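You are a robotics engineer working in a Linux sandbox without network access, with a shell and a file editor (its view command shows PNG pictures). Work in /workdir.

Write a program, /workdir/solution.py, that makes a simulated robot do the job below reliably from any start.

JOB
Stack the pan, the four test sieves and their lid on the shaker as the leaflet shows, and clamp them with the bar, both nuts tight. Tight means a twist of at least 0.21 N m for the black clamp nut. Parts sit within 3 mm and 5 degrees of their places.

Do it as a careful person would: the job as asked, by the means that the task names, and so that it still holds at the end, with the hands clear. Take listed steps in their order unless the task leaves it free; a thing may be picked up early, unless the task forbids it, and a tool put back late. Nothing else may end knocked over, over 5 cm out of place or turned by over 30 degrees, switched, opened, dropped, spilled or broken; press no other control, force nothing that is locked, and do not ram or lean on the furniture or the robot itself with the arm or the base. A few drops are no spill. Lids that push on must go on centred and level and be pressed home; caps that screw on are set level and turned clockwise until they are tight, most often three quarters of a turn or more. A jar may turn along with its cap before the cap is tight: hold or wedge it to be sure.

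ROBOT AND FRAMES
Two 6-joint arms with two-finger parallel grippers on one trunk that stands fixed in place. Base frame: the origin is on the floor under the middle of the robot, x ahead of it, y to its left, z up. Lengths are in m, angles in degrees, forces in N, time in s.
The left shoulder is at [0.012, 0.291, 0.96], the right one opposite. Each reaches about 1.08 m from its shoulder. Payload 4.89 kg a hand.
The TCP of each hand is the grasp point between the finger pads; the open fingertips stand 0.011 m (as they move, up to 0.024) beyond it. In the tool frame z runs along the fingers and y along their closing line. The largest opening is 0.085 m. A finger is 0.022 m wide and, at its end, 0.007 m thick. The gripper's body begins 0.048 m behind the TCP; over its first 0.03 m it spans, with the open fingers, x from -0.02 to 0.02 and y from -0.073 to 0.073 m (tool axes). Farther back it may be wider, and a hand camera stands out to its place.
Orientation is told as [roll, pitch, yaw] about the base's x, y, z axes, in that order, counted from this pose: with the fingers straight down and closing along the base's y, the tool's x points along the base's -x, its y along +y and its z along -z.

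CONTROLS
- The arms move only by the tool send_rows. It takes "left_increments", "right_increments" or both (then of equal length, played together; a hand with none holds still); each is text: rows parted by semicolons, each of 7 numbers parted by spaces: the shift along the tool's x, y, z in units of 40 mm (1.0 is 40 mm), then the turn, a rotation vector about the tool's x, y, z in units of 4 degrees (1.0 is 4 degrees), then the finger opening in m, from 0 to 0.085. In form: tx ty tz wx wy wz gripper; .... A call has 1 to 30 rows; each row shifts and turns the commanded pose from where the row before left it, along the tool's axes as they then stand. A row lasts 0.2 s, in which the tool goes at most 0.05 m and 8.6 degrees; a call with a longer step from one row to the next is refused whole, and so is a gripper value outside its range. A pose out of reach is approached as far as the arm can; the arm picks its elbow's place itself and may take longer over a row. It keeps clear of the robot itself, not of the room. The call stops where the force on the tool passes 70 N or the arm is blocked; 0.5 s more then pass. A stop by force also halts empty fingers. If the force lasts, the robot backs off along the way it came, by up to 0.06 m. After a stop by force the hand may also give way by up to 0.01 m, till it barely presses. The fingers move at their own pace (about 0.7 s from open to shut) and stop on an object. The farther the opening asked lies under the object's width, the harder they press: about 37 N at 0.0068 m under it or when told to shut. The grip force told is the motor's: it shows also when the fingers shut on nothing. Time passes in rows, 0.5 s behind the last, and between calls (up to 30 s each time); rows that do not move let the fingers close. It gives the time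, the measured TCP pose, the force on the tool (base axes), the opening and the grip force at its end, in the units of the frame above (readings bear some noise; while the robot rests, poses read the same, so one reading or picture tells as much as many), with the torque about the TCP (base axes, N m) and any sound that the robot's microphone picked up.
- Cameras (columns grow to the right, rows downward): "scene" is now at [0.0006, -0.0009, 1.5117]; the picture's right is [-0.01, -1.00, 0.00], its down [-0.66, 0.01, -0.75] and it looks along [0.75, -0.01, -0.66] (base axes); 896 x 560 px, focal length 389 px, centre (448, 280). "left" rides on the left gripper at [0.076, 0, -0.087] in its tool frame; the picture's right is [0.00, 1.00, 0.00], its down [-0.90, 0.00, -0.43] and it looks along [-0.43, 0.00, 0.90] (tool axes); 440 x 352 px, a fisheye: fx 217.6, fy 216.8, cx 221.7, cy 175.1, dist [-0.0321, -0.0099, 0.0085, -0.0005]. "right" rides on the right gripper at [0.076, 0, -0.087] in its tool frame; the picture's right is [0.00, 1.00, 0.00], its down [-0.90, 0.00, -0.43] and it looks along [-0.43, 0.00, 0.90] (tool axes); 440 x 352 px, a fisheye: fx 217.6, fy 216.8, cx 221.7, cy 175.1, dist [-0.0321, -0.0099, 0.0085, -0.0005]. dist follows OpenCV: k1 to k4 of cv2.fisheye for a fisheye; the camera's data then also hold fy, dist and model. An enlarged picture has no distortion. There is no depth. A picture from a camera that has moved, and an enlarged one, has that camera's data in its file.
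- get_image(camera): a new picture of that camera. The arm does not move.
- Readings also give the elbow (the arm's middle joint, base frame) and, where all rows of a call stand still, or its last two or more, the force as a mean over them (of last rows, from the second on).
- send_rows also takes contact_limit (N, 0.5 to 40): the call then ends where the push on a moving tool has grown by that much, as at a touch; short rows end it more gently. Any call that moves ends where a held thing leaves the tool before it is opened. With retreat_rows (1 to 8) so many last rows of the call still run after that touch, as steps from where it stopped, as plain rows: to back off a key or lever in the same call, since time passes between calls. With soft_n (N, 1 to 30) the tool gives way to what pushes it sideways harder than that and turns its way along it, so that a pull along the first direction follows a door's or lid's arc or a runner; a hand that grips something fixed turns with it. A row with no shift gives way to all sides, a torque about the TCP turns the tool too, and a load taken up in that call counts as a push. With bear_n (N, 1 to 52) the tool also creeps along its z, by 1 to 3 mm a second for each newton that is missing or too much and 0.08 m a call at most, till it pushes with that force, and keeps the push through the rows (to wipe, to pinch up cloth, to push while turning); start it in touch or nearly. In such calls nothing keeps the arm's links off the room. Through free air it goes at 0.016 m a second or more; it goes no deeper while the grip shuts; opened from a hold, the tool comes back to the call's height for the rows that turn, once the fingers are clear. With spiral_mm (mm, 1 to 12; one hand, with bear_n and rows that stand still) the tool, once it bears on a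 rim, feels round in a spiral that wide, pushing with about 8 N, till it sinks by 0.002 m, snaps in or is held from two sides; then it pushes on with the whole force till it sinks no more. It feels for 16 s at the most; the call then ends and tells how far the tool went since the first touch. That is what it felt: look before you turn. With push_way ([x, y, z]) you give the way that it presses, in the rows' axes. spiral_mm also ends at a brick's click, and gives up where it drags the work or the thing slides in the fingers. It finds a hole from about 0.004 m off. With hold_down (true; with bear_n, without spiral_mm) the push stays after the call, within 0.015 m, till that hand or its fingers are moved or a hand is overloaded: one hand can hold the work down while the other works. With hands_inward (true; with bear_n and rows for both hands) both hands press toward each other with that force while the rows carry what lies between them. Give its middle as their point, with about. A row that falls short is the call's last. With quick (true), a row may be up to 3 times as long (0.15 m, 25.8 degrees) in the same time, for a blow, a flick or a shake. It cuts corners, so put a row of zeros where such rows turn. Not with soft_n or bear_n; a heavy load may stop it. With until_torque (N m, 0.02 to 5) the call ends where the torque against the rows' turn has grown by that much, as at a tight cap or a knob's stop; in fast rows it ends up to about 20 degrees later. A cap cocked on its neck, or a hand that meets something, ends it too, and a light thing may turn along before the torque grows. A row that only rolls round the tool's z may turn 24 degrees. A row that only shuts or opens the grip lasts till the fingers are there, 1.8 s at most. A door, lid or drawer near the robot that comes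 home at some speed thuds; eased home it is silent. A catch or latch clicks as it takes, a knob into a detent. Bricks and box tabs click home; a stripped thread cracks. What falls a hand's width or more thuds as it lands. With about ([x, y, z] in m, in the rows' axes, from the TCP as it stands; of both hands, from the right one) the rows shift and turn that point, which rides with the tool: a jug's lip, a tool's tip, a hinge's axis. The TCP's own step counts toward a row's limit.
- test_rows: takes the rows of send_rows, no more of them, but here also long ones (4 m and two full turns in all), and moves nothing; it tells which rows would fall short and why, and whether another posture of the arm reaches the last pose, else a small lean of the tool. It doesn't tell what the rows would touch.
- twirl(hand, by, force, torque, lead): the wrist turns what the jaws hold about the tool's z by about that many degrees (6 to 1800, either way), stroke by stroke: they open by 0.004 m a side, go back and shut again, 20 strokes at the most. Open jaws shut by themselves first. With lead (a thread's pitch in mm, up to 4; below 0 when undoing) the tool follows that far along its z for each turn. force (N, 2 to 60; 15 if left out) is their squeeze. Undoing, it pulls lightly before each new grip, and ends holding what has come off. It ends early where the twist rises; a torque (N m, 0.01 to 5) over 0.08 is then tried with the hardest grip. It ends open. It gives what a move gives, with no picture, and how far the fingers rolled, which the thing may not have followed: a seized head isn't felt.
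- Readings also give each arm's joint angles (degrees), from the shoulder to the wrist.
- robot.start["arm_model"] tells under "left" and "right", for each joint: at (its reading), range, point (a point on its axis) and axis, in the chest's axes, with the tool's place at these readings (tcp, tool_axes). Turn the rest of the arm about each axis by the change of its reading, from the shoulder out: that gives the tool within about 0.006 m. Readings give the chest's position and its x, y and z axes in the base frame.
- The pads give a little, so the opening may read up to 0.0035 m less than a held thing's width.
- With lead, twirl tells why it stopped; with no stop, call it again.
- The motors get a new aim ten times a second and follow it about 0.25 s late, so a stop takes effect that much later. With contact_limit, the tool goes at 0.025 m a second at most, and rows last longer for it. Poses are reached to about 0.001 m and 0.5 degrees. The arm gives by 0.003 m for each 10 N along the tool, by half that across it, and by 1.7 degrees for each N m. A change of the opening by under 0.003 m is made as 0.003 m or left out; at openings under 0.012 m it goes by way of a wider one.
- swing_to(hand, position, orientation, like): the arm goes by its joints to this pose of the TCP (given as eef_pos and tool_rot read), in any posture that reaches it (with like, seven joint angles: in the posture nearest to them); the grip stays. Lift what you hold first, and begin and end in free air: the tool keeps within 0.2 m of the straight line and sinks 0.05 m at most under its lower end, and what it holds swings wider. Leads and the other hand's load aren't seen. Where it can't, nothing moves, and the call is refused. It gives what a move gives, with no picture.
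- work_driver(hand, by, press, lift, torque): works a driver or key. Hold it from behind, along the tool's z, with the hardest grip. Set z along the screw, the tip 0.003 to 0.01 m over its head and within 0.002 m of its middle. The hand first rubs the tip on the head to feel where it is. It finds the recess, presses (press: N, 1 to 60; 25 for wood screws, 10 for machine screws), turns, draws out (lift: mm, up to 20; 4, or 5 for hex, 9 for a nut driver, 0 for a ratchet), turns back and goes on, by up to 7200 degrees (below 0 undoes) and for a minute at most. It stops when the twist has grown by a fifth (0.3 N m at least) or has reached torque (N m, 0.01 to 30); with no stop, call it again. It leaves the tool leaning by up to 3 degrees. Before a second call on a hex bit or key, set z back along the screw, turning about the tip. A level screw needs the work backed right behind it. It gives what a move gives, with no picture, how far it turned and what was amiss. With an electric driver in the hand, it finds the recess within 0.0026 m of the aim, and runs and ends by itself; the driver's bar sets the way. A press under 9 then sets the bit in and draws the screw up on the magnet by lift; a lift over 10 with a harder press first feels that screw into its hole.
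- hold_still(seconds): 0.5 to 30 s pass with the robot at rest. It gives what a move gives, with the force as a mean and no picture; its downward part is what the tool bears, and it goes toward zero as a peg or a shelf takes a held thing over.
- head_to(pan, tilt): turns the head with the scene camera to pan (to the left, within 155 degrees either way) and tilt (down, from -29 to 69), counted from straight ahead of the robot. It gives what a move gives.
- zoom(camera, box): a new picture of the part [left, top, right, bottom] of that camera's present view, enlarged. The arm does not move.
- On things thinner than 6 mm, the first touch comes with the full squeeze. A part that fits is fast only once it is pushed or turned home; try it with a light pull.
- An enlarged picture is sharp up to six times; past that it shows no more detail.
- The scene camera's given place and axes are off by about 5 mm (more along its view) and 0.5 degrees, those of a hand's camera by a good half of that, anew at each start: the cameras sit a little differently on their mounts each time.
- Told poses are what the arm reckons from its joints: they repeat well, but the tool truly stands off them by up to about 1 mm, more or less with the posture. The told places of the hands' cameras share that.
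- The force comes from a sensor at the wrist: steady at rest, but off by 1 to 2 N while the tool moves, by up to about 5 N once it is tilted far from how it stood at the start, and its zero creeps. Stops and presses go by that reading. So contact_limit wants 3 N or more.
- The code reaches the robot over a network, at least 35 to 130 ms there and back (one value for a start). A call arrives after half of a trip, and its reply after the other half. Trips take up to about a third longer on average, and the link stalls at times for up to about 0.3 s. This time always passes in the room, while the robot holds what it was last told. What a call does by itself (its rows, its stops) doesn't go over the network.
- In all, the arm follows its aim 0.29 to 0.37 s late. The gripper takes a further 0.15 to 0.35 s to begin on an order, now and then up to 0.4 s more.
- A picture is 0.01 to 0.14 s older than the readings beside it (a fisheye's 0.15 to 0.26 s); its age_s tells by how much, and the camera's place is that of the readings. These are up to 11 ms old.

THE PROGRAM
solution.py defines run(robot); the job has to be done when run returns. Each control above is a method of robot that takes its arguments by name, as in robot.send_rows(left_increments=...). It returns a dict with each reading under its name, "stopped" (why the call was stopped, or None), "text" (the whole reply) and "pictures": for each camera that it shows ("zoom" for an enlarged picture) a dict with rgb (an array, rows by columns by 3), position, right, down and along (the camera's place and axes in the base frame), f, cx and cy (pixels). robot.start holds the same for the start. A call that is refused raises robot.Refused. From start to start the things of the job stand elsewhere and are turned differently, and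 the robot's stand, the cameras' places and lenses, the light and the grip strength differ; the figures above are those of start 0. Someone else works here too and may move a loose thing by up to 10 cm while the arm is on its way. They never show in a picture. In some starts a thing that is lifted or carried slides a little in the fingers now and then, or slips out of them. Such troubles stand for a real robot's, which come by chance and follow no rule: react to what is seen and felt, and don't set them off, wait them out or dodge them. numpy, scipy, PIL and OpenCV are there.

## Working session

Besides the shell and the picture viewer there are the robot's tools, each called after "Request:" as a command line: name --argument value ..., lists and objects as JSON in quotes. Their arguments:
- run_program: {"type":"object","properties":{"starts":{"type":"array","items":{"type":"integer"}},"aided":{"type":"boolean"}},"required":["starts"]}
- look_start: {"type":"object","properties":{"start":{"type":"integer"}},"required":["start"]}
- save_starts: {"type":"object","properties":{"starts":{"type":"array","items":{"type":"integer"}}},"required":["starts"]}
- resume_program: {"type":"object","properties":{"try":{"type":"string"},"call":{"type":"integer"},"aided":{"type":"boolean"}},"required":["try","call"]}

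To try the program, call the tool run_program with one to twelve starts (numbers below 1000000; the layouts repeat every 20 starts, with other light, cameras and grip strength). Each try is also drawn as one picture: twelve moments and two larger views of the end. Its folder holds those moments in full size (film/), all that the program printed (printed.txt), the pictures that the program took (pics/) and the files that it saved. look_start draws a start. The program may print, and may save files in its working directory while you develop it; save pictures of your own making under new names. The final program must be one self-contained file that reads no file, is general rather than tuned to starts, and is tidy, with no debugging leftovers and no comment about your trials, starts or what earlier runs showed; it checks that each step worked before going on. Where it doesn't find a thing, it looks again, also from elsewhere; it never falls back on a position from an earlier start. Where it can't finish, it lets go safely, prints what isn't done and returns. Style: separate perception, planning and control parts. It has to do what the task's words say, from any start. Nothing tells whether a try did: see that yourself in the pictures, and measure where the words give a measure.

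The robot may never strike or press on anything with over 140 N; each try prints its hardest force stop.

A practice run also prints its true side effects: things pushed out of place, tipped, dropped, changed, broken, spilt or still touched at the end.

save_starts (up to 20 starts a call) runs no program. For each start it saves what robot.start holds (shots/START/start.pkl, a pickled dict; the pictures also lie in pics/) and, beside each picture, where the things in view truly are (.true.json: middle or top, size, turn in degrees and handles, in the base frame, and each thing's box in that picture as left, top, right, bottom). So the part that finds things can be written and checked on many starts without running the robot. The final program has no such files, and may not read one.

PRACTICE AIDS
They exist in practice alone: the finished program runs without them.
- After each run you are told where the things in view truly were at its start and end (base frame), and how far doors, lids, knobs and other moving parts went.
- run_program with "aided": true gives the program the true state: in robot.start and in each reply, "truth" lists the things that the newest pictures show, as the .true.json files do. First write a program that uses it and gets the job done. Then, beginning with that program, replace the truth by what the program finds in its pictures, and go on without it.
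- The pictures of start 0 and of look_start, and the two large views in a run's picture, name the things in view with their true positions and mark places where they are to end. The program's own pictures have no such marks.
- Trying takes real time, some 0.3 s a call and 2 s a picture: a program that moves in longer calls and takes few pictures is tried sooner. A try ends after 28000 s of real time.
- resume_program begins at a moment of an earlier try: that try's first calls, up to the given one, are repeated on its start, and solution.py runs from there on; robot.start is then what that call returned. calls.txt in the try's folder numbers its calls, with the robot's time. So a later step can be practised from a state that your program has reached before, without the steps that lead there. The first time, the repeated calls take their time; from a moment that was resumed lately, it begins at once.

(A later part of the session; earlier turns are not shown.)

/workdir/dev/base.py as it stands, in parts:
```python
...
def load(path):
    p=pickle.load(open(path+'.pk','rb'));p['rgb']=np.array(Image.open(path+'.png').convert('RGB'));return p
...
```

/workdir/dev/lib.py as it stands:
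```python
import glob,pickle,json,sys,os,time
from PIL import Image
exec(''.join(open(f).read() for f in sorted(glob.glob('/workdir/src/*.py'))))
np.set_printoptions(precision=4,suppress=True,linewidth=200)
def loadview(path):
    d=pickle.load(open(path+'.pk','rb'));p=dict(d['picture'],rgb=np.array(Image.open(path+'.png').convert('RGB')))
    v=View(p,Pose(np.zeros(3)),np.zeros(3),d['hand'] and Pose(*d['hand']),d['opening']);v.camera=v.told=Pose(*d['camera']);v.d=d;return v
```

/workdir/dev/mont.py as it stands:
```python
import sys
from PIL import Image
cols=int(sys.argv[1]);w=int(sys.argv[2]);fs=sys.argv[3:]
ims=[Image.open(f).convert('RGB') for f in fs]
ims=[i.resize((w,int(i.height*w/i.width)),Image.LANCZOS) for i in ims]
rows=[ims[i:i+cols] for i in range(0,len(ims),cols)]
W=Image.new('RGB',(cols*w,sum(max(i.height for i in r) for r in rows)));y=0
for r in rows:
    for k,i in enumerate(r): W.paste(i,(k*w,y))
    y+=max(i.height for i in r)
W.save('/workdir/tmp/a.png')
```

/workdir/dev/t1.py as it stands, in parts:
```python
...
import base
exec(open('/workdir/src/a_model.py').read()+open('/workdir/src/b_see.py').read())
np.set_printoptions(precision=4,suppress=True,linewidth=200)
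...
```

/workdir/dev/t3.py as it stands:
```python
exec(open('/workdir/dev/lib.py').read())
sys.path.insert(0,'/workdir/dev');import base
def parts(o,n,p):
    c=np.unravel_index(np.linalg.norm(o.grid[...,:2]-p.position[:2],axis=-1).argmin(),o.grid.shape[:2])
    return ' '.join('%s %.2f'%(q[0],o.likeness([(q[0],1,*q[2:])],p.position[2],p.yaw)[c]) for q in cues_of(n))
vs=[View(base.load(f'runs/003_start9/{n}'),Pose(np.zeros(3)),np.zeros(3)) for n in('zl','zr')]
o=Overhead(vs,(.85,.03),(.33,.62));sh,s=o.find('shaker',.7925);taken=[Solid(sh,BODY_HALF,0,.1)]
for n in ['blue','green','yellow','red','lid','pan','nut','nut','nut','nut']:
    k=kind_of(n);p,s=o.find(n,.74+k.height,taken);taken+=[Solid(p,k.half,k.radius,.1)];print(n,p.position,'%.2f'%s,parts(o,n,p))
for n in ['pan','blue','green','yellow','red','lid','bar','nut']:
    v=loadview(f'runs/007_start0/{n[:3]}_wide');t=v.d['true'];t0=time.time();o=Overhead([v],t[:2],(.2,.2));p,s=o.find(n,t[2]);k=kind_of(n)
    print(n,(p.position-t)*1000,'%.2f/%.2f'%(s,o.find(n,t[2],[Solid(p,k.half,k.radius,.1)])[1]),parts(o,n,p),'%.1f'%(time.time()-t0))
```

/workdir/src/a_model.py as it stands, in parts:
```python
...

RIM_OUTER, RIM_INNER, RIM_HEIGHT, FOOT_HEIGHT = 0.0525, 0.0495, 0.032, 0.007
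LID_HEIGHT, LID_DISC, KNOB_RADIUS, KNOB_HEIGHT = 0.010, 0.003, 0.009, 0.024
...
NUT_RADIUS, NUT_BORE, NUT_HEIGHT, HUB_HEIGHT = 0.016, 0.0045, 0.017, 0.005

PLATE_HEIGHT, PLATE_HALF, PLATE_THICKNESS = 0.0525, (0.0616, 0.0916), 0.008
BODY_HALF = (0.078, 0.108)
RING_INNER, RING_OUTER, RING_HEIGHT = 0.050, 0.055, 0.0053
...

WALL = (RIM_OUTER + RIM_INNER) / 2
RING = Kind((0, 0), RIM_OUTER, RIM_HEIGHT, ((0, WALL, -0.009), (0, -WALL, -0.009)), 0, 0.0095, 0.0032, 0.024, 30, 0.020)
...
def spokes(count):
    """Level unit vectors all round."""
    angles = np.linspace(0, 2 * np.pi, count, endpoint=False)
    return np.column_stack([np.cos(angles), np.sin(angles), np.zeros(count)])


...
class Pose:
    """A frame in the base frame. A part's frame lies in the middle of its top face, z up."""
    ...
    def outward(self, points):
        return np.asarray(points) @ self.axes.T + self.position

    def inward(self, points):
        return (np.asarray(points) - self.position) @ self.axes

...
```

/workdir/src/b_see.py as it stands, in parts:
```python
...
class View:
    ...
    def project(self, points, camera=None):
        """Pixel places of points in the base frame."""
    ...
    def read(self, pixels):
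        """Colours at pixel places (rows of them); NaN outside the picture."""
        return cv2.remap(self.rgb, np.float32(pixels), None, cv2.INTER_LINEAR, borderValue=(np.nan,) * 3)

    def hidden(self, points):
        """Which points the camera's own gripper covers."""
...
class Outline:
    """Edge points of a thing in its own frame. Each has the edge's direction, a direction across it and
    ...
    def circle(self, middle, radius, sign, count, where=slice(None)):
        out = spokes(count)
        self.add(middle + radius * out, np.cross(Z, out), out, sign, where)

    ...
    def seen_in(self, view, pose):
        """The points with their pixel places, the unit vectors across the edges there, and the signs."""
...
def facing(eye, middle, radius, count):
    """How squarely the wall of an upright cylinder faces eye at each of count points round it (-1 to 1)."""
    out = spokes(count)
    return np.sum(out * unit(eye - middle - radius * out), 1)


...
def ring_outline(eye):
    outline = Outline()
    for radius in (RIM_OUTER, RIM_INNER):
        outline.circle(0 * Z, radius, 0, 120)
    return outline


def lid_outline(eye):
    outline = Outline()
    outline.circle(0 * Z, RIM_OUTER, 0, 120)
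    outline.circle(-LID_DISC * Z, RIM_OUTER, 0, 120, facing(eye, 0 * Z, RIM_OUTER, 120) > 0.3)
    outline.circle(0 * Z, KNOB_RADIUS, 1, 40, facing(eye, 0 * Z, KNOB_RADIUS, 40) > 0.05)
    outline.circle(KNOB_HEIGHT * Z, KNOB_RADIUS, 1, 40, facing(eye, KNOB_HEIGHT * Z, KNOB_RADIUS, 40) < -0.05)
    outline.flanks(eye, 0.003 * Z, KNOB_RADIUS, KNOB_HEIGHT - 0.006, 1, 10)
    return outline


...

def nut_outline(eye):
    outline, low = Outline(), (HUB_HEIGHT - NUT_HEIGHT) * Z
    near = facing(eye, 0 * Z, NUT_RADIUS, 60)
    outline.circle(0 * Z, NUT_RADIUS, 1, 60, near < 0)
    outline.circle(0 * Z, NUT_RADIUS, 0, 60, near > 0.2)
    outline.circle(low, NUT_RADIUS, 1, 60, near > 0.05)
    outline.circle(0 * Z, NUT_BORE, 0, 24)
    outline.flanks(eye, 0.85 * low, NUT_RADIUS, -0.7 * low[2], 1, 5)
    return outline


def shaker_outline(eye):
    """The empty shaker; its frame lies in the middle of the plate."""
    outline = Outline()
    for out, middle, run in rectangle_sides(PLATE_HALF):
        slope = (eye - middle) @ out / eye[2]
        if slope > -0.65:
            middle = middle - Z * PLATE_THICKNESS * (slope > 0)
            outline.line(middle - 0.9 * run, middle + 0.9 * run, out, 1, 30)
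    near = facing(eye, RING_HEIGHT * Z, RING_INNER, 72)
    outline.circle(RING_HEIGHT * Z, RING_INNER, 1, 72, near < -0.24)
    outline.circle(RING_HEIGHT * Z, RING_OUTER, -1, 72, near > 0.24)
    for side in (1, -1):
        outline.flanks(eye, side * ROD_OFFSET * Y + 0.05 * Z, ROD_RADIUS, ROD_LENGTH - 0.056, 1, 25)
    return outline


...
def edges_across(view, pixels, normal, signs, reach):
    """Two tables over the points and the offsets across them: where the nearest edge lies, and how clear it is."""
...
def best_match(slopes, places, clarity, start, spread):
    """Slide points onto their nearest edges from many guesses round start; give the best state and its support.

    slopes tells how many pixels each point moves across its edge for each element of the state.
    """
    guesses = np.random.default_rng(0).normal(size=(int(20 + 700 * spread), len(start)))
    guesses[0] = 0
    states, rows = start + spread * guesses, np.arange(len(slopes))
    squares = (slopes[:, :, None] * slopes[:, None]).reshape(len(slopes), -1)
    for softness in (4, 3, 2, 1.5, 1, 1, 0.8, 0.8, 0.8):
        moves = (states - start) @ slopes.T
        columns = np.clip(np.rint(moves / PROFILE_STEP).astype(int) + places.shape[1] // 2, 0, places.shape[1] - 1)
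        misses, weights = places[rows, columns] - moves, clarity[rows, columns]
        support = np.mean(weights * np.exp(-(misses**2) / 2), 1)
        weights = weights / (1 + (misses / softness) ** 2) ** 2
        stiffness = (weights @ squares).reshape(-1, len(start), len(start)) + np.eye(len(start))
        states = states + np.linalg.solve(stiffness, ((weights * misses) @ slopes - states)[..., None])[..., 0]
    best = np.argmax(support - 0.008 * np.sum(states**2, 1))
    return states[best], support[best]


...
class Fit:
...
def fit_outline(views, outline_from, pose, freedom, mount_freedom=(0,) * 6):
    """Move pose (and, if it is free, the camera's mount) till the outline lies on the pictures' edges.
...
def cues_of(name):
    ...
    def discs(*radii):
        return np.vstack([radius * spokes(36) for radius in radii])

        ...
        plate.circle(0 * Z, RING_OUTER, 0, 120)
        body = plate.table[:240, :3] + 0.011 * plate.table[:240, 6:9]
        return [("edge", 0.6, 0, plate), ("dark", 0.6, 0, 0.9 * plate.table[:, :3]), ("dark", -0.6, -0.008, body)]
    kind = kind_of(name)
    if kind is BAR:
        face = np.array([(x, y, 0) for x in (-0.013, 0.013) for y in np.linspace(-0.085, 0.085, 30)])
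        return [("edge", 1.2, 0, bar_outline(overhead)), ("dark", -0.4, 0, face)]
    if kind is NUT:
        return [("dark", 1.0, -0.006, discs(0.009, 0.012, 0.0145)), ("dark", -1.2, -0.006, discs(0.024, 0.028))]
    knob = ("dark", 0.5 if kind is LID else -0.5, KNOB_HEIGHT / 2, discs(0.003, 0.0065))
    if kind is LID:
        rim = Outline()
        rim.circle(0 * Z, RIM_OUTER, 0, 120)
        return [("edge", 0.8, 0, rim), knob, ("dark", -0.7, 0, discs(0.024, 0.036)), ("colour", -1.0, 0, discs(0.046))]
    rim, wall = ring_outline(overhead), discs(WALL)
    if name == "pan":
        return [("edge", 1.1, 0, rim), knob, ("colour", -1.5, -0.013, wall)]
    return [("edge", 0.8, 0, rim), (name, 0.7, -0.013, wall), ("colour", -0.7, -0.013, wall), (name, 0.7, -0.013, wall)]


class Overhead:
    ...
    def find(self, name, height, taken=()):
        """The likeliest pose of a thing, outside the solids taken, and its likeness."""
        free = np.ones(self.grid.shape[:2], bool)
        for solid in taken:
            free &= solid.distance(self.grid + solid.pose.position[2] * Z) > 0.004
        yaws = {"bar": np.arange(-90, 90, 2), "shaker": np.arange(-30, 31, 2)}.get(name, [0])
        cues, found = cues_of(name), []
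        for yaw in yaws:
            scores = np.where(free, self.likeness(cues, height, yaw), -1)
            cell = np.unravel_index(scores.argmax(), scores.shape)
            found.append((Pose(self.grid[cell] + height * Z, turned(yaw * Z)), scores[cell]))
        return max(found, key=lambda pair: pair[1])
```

View /workdir/tmp/a.png

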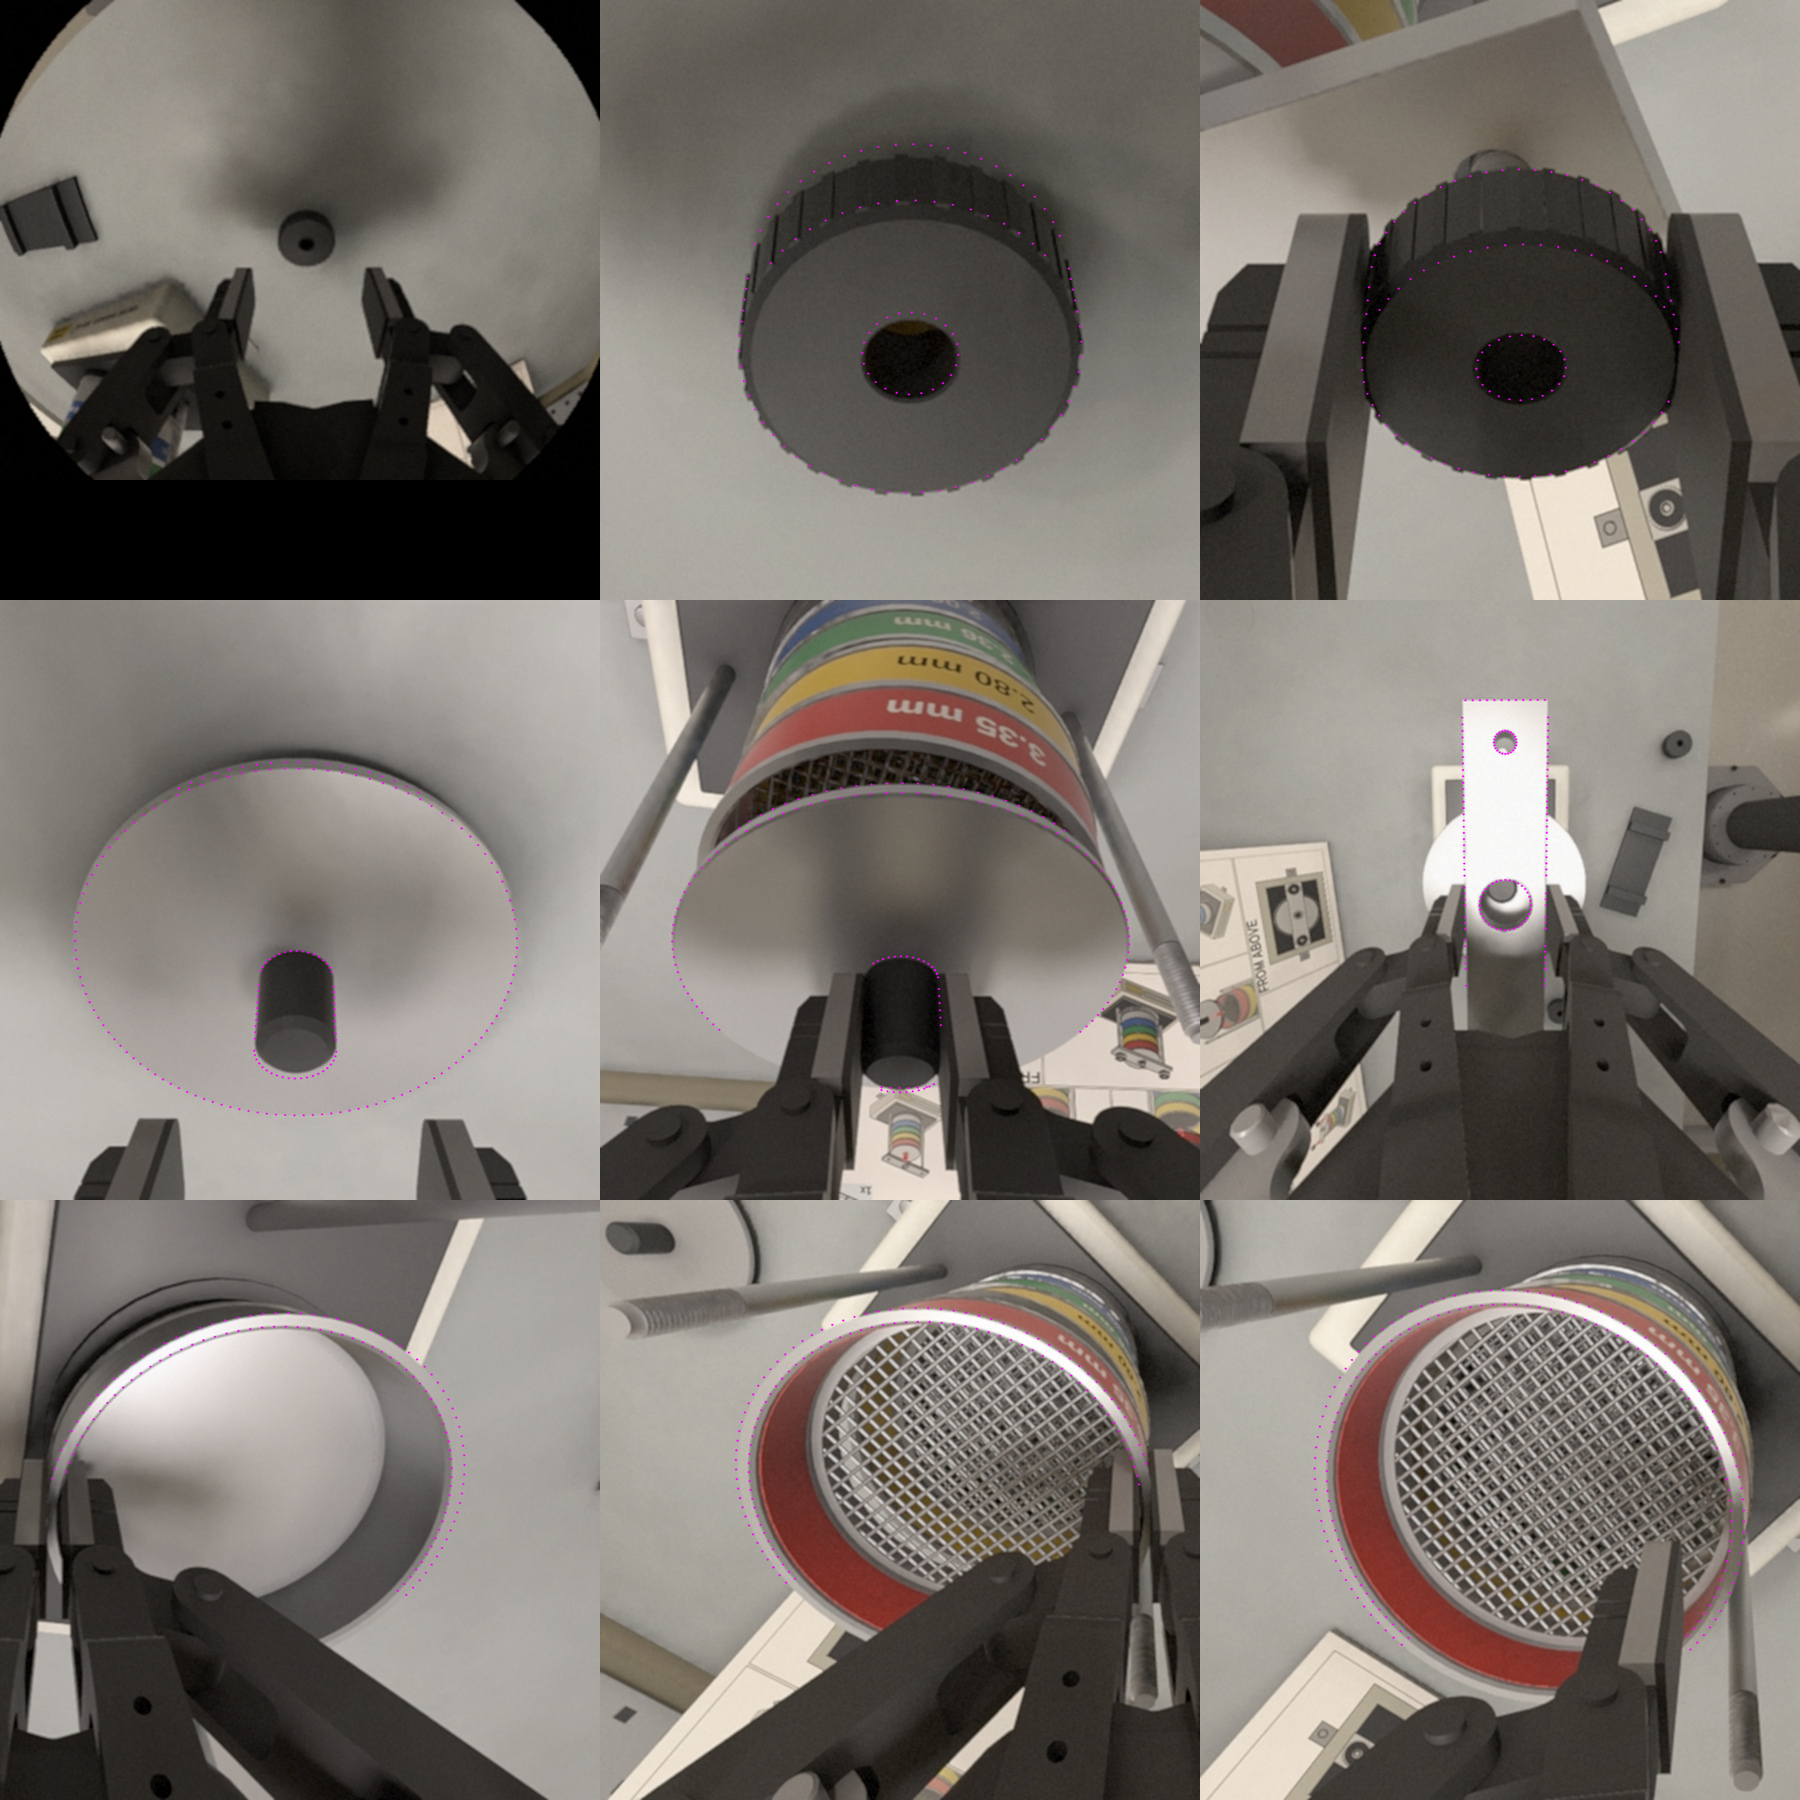

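```bash
cd /workdir; cat > dev/t5.py <<'E'
exec(open('/workdir/dev/lib.py').read())
st=pickle.load(open('runs/007_start0/state.pk','rb'))
def radial(v,p,z,rs,where=slice(None)):
    out=spokes(180)[where];pts=p.outward(out[:,None]*rs[None,:,None]+z*Z);ok=~v.hidden(pts).any(1)
    im=np.log(v.read(v.project(pts))[ok]+25);g=np.linalg.norm(np.gradient(im,axis=1),axis=-1);g=np.nanmean(g/(g+.01),0)
    pk=[i for i in range(1,len(g)-1) if g[i]>g[i-1] and g[i]>=g[i+1] and g[i]>.45*np.nanmax(g)]
    return ' '.join('%.2f(%.2f)'%(rs[i]*1000,g[i]) for i in pk)
for n in ['pan','blue','green','yellow','red']:
    v=loadview(f'runs/007_start0/{n[:3]}_pre');p=Pose(v.d['true'])
    f=fit_outline([v],ring_outline,p,[.003,.003,.003,0,0,0]).pose
    e=v.camera.position;s=(.772-e[2])/(f.position[2]-e[2]);q=Pose(e+s*(f.position-e))
    print(n,'%.4f'%s,radial(v,q,0,np.arange(.047,.056,.00005)))
    rs=np.arange(.046,.057,.00005);out=spokes(720);im=v.read(v.project(q.outward(out[None]*rs[:,None,None])))
    Image.fromarray(np.uint8(np.nan_to_num(im))).save(f'tmp/u_{n}.png')
E
python3 dev/t5.py; python3 dev/mont.py 1 1440 tmp/u_pan.png tmp/u_green.png
```

```text
pan 1.0134 50.10(0.79) 50.45(0.82) 53.00(0.69)
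blue 1.0132 47.30(0.53) 47.55(0.53) 47.85(0.56) 48.30(0.58) 48.60(0.62) 48.95(0.65) 50.30(0.77) 52.90(0.63)
green 1.0123 47.05(0.52) 47.15(0.51) 47.30(0.51) 47.45(0.52) 48.15(0.57) 48.55(0.64) 48.80(0.66) 50.20(0.85) 52.85(0.70)
yellow 1.0082 47.40(0.55) 47.80(0.59) 48.15(0.62) 48.25(0.63) 48.40(0.62) 48.60(0.63) 48.80(0.64) 48.95(0.63) 49.25(0.59) 50.20(0.80) 52.75(0.76)
red 1.0108 47.20(0.54) 47.35(0.54) 47.65(0.54) 47.90(0.56) 48.55(0.63) 48.65(0.64) 48.80(0.65) 49.05(0.65) 49.30(0.61) 50.25(0.81) 52.85(0.71)
```

View /workdir/tmp/a.png

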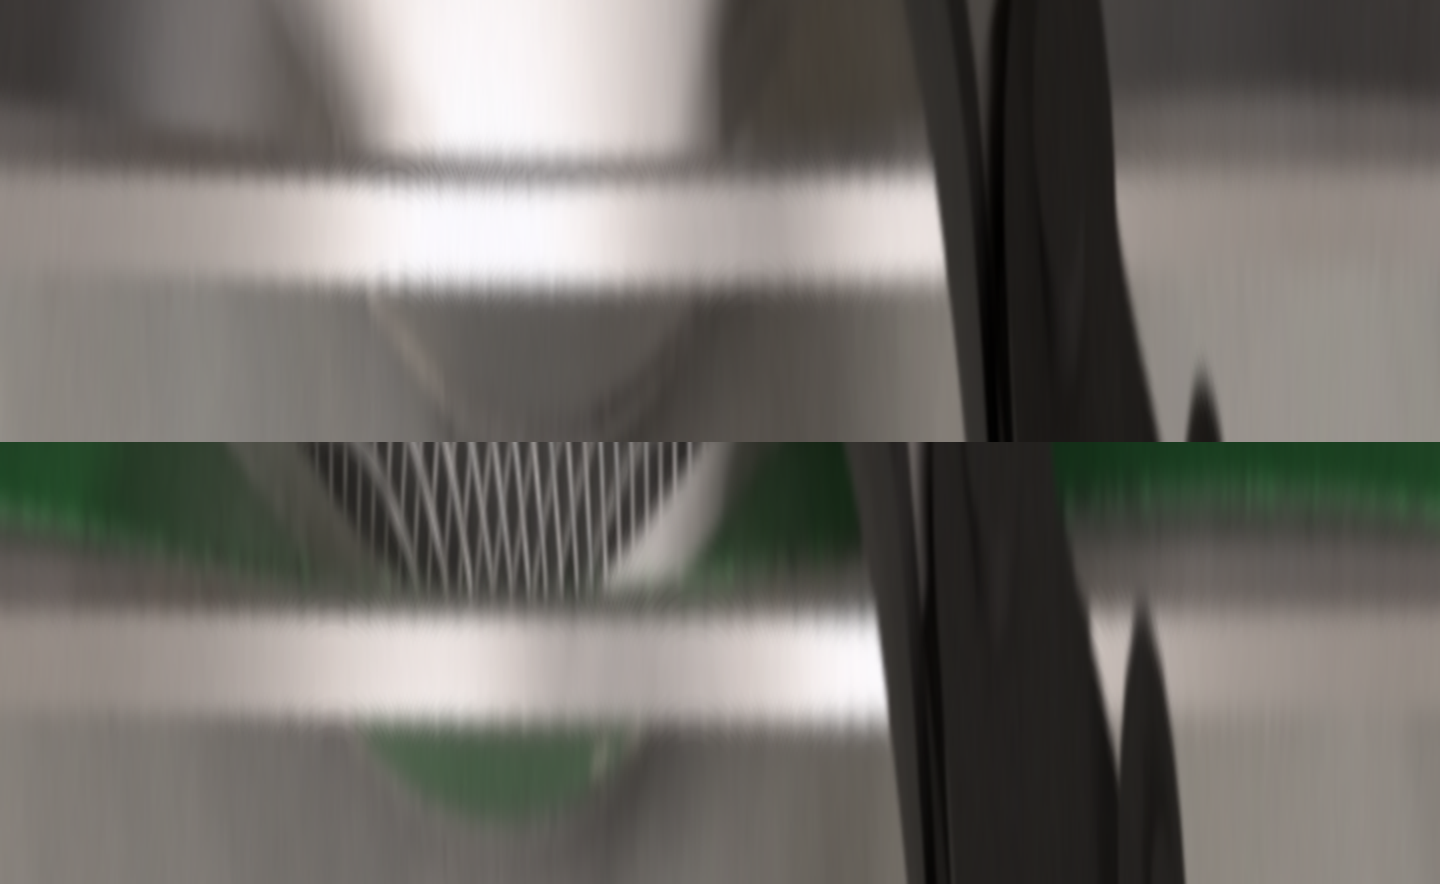

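```bash
cd /workdir; python3 - <<'E'
s=open('src/a_model.py').read()
s=s.replace("0.0525, 0.0495, 0.032, 0.007","0.0525, 0.050, 0.032, 0.007")
s=s.replace("\nPLATE_HEIGHT, PLATE_HALF","CHAMFER = 0.001\n\nPLATE_HEIGHT, PLATE_HALF")
open('src/a_model.py','w').write(s)
s=open('src/b_see.py').read()
s=s.replace("outline.circle(KNOB_HEIGHT * Z, KNOB_RADIUS, 1, 40,","outline.circle((KNOB_HEIGHT - CHAMFER) * Z, KNOB_RADIUS, 1, 40,")
i=s.index("def nut_outline");j=s.index("def shaker_outline")
s=s[:i]+'''def nut_outline(eye):
    outline, low = Outline(), (HUB_HEIGHT + CHAMFER - NUT_HEIGHT) * Z
    near = facing(eye, 0 * Z, NUT_RADIUS, 60)
    outline.circle(-CHAMFER * Z, NUT_RADIUS, 1, 60, near < 0)
    outline.circle(low, NUT_RADIUS, 1, 60, near > 0.05)
    outline.circle(0 * Z, NUT_RADIUS - CHAMFER, 0, 60, near > 0)
    outline.circle(0 * Z, NUT_BORE, 0, 40)
    return outline


'''+s[j:]
open('src/b_see.py','w').write(s)
E
python3 dev/t4.py | grep -v post; python3 dev/mont.py 2 700 tmp/nut_pre.png tmp/nut_held.png
```

```text
pan pre [-0.01 -0.75  2.52] [0. 0. 0.] 0.83 dev [0.02 0.02 0.04 0.01] 0.1s
pan held [-0.71 -0.69  1.52] [-0.1   0.26  0.  ] 0.72 dev [0.22 0.02 0.21 0.35] 0.1s
blue pre [-0.88  1.49  1.08] [0. 0. 0.] 0.78 dev [0.02 0.02 0.01 0.01] 0.1s
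blue held [-1.51  0.23  0.32] [ 0.17  0.54 -0.  ] 0.79 dev [0.17 0.17 0.12 0.38] 0.1s
green pre [ 0.12 -0.94  2.2 ] [0. 0. 0.] 0.81 dev [0.   0.03 0.03 0.01] 0.1s
green held [ 0.43 -0.46  1.59] [-0.19 -0.16  0.  ] 0.72 dev [0.3  0.78 0.13 1.21] 0.0s
yellow pre [-0.99  2.03  0.79] [0. 0. 0.] 0.81 dev [0.   0.01 0.01 0.01] 0.1s
yellow held [-1.96  2.   -0.19] [0.4  0.48 0.  ] 0.81 dev [0.05 0.19 0.02 0.23] 0.1s
red pre [-0.22  1.44  0.97] [0. 0. 0.] 0.80 dev [0.02 0.01 0.02 0.02] 0.1s
red held [-1.33  0.87  1.18] [-0.71 -0.11  0.  ] 0.77 dev [0.11 0.29 0.06 0.55] 0.1s
lid pre [-0.21 -1.29  0.79] [0. 0. 0.] 0.49 dev [0.03 0.03 0.01 0.01] 0.1s
lid held [-1.42 -0.21  1.51] [-0.08 -0.02 -0.  ] 0.75 dev [0.01 0.02 0.02 0.02] 0.1s
bar pre [-0.5   2.38  0.18] [ 0.    0.   -0.02] 0.86 dev [0.03 0.11 0.09 0.06] 0.1s
bar held [-1.59  1.73  0.41] [ 0.91 -0.02 -0.11] 0.81 dev [0.42 0.21 0.04 0.13] 0.1s
nut pre [-0.23  1.37  0.76] [0. 0. 0.] 0.70 dev [0.05 0.25 0.1  0.05] 0.1s
nut held [0.03 1.54 0.42] [-0.29  0.2   0.  ] 0.68 dev [0.08 0.06 0.05 0.02] 0.1s
```

View /workdir/tmp/a.png

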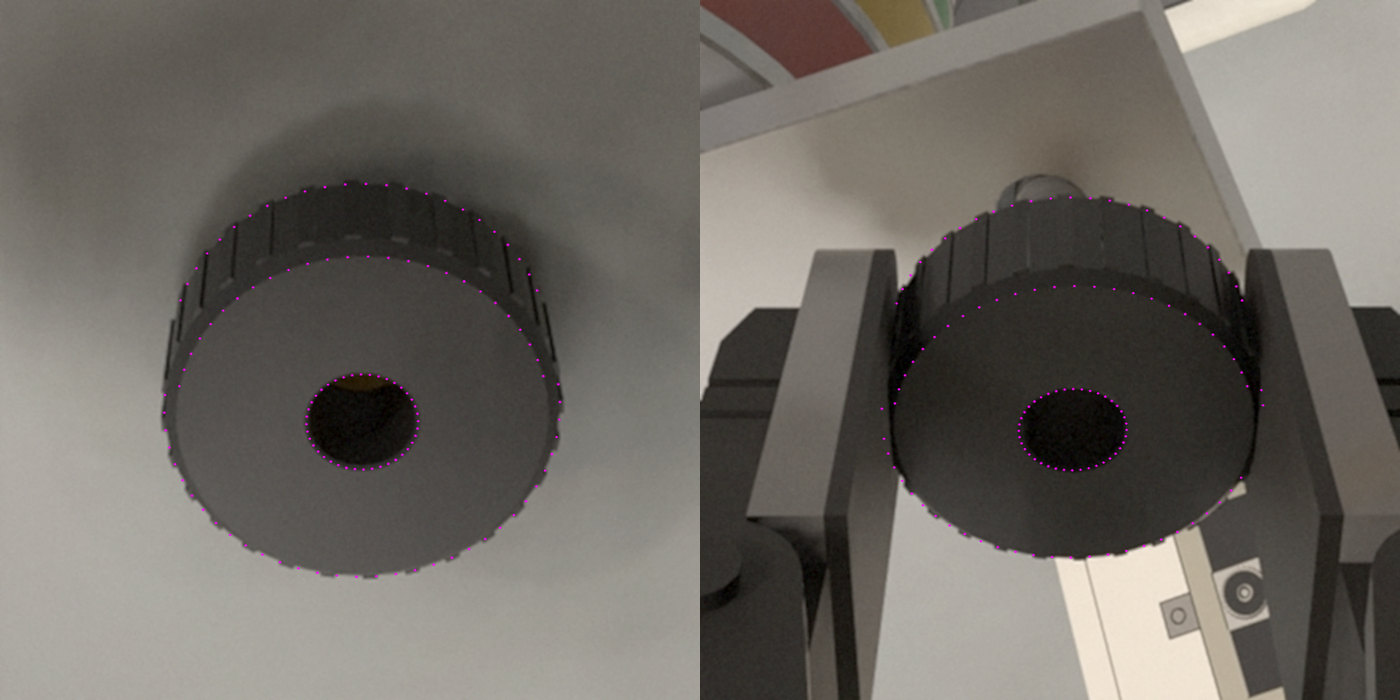

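```bash
cd /workdir; cat > dev/t5.py <<'E'
exec(open('/workdir/dev/lib.py').read())
def wall(v,p,r,sel):
    zs=np.arange(-.0005,-.034,-.00005);out=spokes(180);out=out[sel(facing(p.inward(v.camera.position),0*Z,r,180))];pts=p.outward(out[:,None]*r+zs[None,:,None]*Z);ok=~v.hidden(pts).any(1)
    if ok.sum()<3: return '-'
    im=np.log(v.read(v.project(pts))[ok]+25);g=np.linalg.norm(ndimage.gaussian_filter1d(im,5,axis=1,order=1),axis=-1);g=np.nanmean(g/(g+.005),0)
    pk=[i for i in range(1,len(g)-1) if g[i]==g[max(0,i-12):i+13].max() and g[i]>.5*np.nanmax(g)]
    return ' '.join('%.1f(%.2f)'%(zs[i]*1000,g[i]) for i in pk)
for n in ['pan','blue','green','yellow','red']:
  for w in('pre','post')[:1+(n in('pan','blue','green'))]:
    v=loadview(f'runs/007_start0/{n[:3]}_{w}');p=Pose(v.d['true'])
    f=fit_outline([v],ring_outline,p,[.003,.003,.003,0,0,0]).pose
    print(n,w,'in',wall(v,f,.05,lambda a:a<-.45),'  out',wall(v,f,.0525,lambda a:a>.15))
E
python3 dev/t5.py
```

```text
pan pre in -2.2(0.80) -24.1(0.77)   out -1.1(0.76)
pan post in -2.2(0.83) -23.9(0.85)   out -1.1(0.83) -16.1(0.45) -21.0(0.43) -25.3(0.42)
blue pre in -2.2(0.76) -4.3(0.80) -21.5(0.77) -24.3(0.73) -28.3(0.53) -30.6(0.57) -32.0(0.57) -33.5(0.54)   out -1.2(0.72) -18.3(0.44)
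blue post in -2.2(0.82) -4.4(0.80) -21.4(0.78) -24.1(0.81) -29.6(0.69) -30.4(0.69) -33.5(0.72)   out -1.2(0.78)
green pre in -2.3(0.77) -4.3(0.82) -21.5(0.77) -24.3(0.72) -28.5(0.50) -30.8(0.59) -33.5(0.60)   out -1.4(0.73)
green post in -2.3(0.84) -4.5(0.84) -21.6(0.78) -24.1(0.84) -30.4(0.71) -33.2(0.75)   out -
yellow pre in -2.2(0.78) -4.4(0.82) -21.3(0.69) -24.4(0.55) -26.6(0.55) -28.2(0.56) -32.5(0.64)   out -1.1(0.74) -18.7(0.45) -25.1(0.47)
red pre in -2.2(0.79) -4.3(0.84) -21.4(0.76) -24.2(0.77) -28.7(0.60) -30.8(0.62) -33.3(0.47)   out -1.1(0.76) -24.9(0.42)
```

```bash
cd /workdir; cat > dev/t5.py <<'E'
exec(open('/workdir/dev/lib.py').read())
V=[]
for n in ['pan','blue','green','yellow','red']:
  for w in('pre','post')[:1+(n in('pan','blue','green'))]:
    v=loadview(f'runs/007_start0/{n[:3]}_{w}');p=Pose(v.d['true']);V.append((v,fit_outline([v],ring_outline,p,[.003,.003,.003,0,0,0]).pose))
def score(r,z,lim):
    s=[]
    for v,p in V:
        o=Outline();o.circle(z*Z,r,0,120,facing(p.inward(v.camera.position),z*Z,r,120)<lim);pts,px,n,sg=o.seen_in(v,p)
        pl,cl=edges_across(v,px,n,sg,6);k=pl.shape[1]//2;s.append(cl[:,k]*np.exp(-pl[:,k]**2/.5))
    return np.concatenate(s).mean()
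for z0,lim,rs in((-.0022,-.15,np.arange(.0485,.0503,.00025)),(-.0241,-.1,np.arange(.048,.0503,.00025)),(0,1,np.arange(.0497,.0505,.0001)),(0,1,np.arange(.0521,.0529,.0001))):
    print(' | '.join('%.2f %.1f %.2f'%(r*1000,*max(((z*1000,score(r,z,lim)) for z in z0+np.arange(-.001,.0021,.0002)),key=lambda a:a[1])) for r in rs))
E
python3 dev/t5.py
```

```text
48.50 -0.2 0.50 | 48.75 -0.4 0.58 | 49.00 -0.8 0.65 | 49.25 -1.2 0.66 | 49.50 -1.6 0.58 | 49.75 -2.0 0.46 | 50.00 -0.2 0.73 | 50.25 -0.4 0.65
48.00 -23.7 0.18 | 48.25 -24.1 0.16 | 48.50 -22.1 0.27 | 48.75 -22.1 0.50 | 49.00 -22.5 0.59 | 49.25 -22.9 0.61 | 49.50 -23.3 0.56 | 49.75 -23.7 0.48 | 50.00 -23.9 0.42 | 50.25 -24.3 0.38
49.70 0.4 0.53 | 49.80 0.2 0.73 | 49.90 0.2 0.80 | 50.00 0.0 0.69 | 50.10 -0.2 0.49 | 50.20 -0.4 0.36 | 50.30 -0.6 0.29 | 50.40 -0.6 0.25 | 50.50 -0.8 0.22
52.10 0.8 0.21 | 52.20 0.6 0.26 | 52.30 0.4 0.33 | 52.40 0.2 0.45 | 52.50 0.0 0.63 | 52.60 -0.2 0.74 | 52.70 -0.2 0.68 | 52.80 -0.4 0.48 | 52.90 -0.6 0.32
```

```bash
cd /workdir; python3 - <<'E'
s=open('src/a_model.py').read()
s=s.replace("RIM_OUTER, RIM_INNER, RIM_HEIGHT, FOOT_HEIGHT = 0.0525, 0.050, 0.032, 0.007","RIM_OUTER, RIM_INNER, RIM_HEIGHT, FOOT_HEIGHT = 0.0525, 0.0499, 0.032, 0.007\nSIEVE_BORE, SIEVE_DEPTH = 0.0492, 0.0229")
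s=s.replace("WALL = (RIM_OUTER + RIM_INNER) / 2","WALL = (RIM_OUTER + SIEVE_BORE) / 2")
open('src/a_model.py','w').write(s)
s=open('src/b_see.py').read()
s=s.replace('''        outline.circle(0 * Z, radius, 0, 120)
    return outline
''','''        outline.circle(0 * Z, radius, 0, 120)
    outline.circle(-SIEVE_DEPTH * Z, SIEVE_BORE, 0, 120, facing(eye, -SIEVE_DEPTH * Z, SIEVE_BORE, 120) < -0.15)
    return outline
''')
s=s.replace("+ np.eye(len(start))","+ 0.25 * np.eye(len(start))").replace("@ slopes - states)","@ slopes - 0.25 * states)")
s=s.replace('''    return [("edge", 0.8, 0, rim), (name, 0.7, -0.013, wall), ("colour", -0.7, -0.013, wall), (name, 0.7, -0.013, wall)]''',
'''    return [("edge", 0.6, 0, rim), (name, 2.2, -0.013, wall), ("colour", -1.0, -0.013, wall)]''')
s=s.replace('''        return [("dark", 1.0, -0.006, discs(0.009, 0.012, 0.0145)), ("dark", -1.2, -0.006, discs(0.024, 0.028))]''',
'''        rim = Outline()
        rim.circle(0 * Z, NUT_RADIUS, 0, 60)
        return [("edge", 0.5, -0.001, rim), ("dark", 0.8, -0.006, discs(0.009, 0.014)), ("dark", -0.7, -0.006, discs(0.023))]''')
s=s.replace("np.arange(-90, 90, 2)","np.arange(-90, 90, 3)")
open('src/b_see.py','w').write(s)
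E
python3 dev/t4.py | grep -v -e bar -e lid -e nut; python3 dev/t3.py
```

```text
pan pre [-0.07 -0.69  2.68] [0. 0. 0.] 0.81 dev [0.01 0.   0.02 0.01] 0.1s
pan held [-0.77 -0.62  1.68] [-0.13  0.27 -0.  ] 0.77 dev [0.03 0.01 0.02 0.01] 0.1s
pan post [-1.27 -0.49  2.39] [-0.14 -0.08  0.  ] 0.87 dev [0.01 0.01 0.   0.01] 0.1s
blue pre [-0.95  1.43  1.24] [0. 0. 0.] 0.79 dev [0.01 0.   0.   0.01] 0.1s
blue held [-1.5   0.16  0.37] [ 0.19  0.58 -0.  ] 0.83 dev [0.03 0.05 0.04 0.09] 0.1s
blue post [-1.6   0.08  0.91] [ 0.04 -0.01 -0.  ] 0.83 dev [0.02 0.02 0.01 0.01] 0.1s
green pre [ 0.05 -0.88  2.39] [0. 0. 0.] 0.80 dev [0.01 0.01 0.02 0.01] 0.1s
green held [ 0.05 -0.3   2.21] [-0.07 -0.02 -0.  ] 0.77 dev [0.06 0.02 0.05 0.04] 0.1s
green post [-0.21 -0.51  2.79] [-0.03 -0.09 -0.  ] 0.82 dev [0.02 0.01 0.01 0.  ] 0.1s
yellow pre [-1.07  2.02  0.93] [0. 0. 0.] 0.81 dev [0.   0.   0.01 0.  ] 0.1s
yellow held [-2.    1.95 -0.11] [ 0.48  0.45 -0.  ] 0.86 dev [0.04 0.03 0.03 0.02] 0.1s
yellow post [-0.87 -0.04 -3.38] [5.79 2.68 0.  ] 0.80 dev [0.04 0.01 0.03 0.01] 0.1s
red pre [-0.29  1.46  1.16] [0. 0. 0.] 0.81 dev [0.   0.   0.01 0.  ] 0.1s
red held [-1.37  0.8   1.12] [-0.75 -0.23  0.  ] 0.82 dev [0.02 0.02 0.05 0.04] 0.1s
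red post [-3.29  0.46 -1.95] [4.22 2.47 0.  ] 0.55 dev [3.77 4.19 4.19 4.17] 0.1s
blue [0.895 0.406 0.772] 1.34 edge 0.76 blue 0.74 colour 0.74
green [ 0.787  -0.3125  0.772 ] 1.37 edge 0.81 green 0.74 colour 0.74
yellow [0.6805 0.364  0.772 ] 1.54 edge 0.84 yellow 0.87 colour 0.87
red [0.868  0.2695 0.772 ] 1.54 edge 0.87 red 0.84 colour 0.84
lid [ 1.0375 -0.0485  0.75  ] 0.89 edge 0.61 dark 1.00 dark 0.14 colour 0.00
pan [ 0.7855 -0.146   0.772 ] 0.92 edge 0.83 dark 0.00 colour 0.00
nut [ 0.643  -0.1025  0.757 ] 1.10 edge 0.90 dark 1.00 dark 0.22
nut [0.664 0.193 0.757] 1.07 edge 0.87 dark 1.00 dark 0.23
nut [1.132  0.2695 0.757 ] 0.80 edge 0.23 dark 0.89 dark 0.04
nut [1.0675 0.205  0.757 ] 0.76 edge 0.35 dark 0.78 dark 0.06
pan [-0.5  1.   0. ] 0.74/0.25 edge 0.67 dark 0.00 colour 0.00 0.2
blue [-0.5 -0.5  0. ] 0.69/0.24 edge 0.53 blue 0.31 colour 0.31 0.1
green [-0.5 -2.   0. ] 0.69/0.24 edge 0.69 green 0.23 colour 0.23 0.1
yellow [-2.  1.  0.] 0.84/0.29 edge 0.62 yellow 0.39 colour 0.39 0.1
red [-2.  1.  0.] 0.77/0.31 edge 0.64 red 0.32 colour 0.32 0.1
lid [-0.5 -2.   0. ] 0.78/0.56 edge 0.57 dark 1.00 dark 0.24 colour 0.00 0.2
bar [-0.5  1.   0. ] 0.86/0.37 edge 0.74 dark 0.07 2.1
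nut [ 1.  -0.5  0. ] 0.97/0.61 edge 0.84 dark 1.00 dark 0.36 0.1
```

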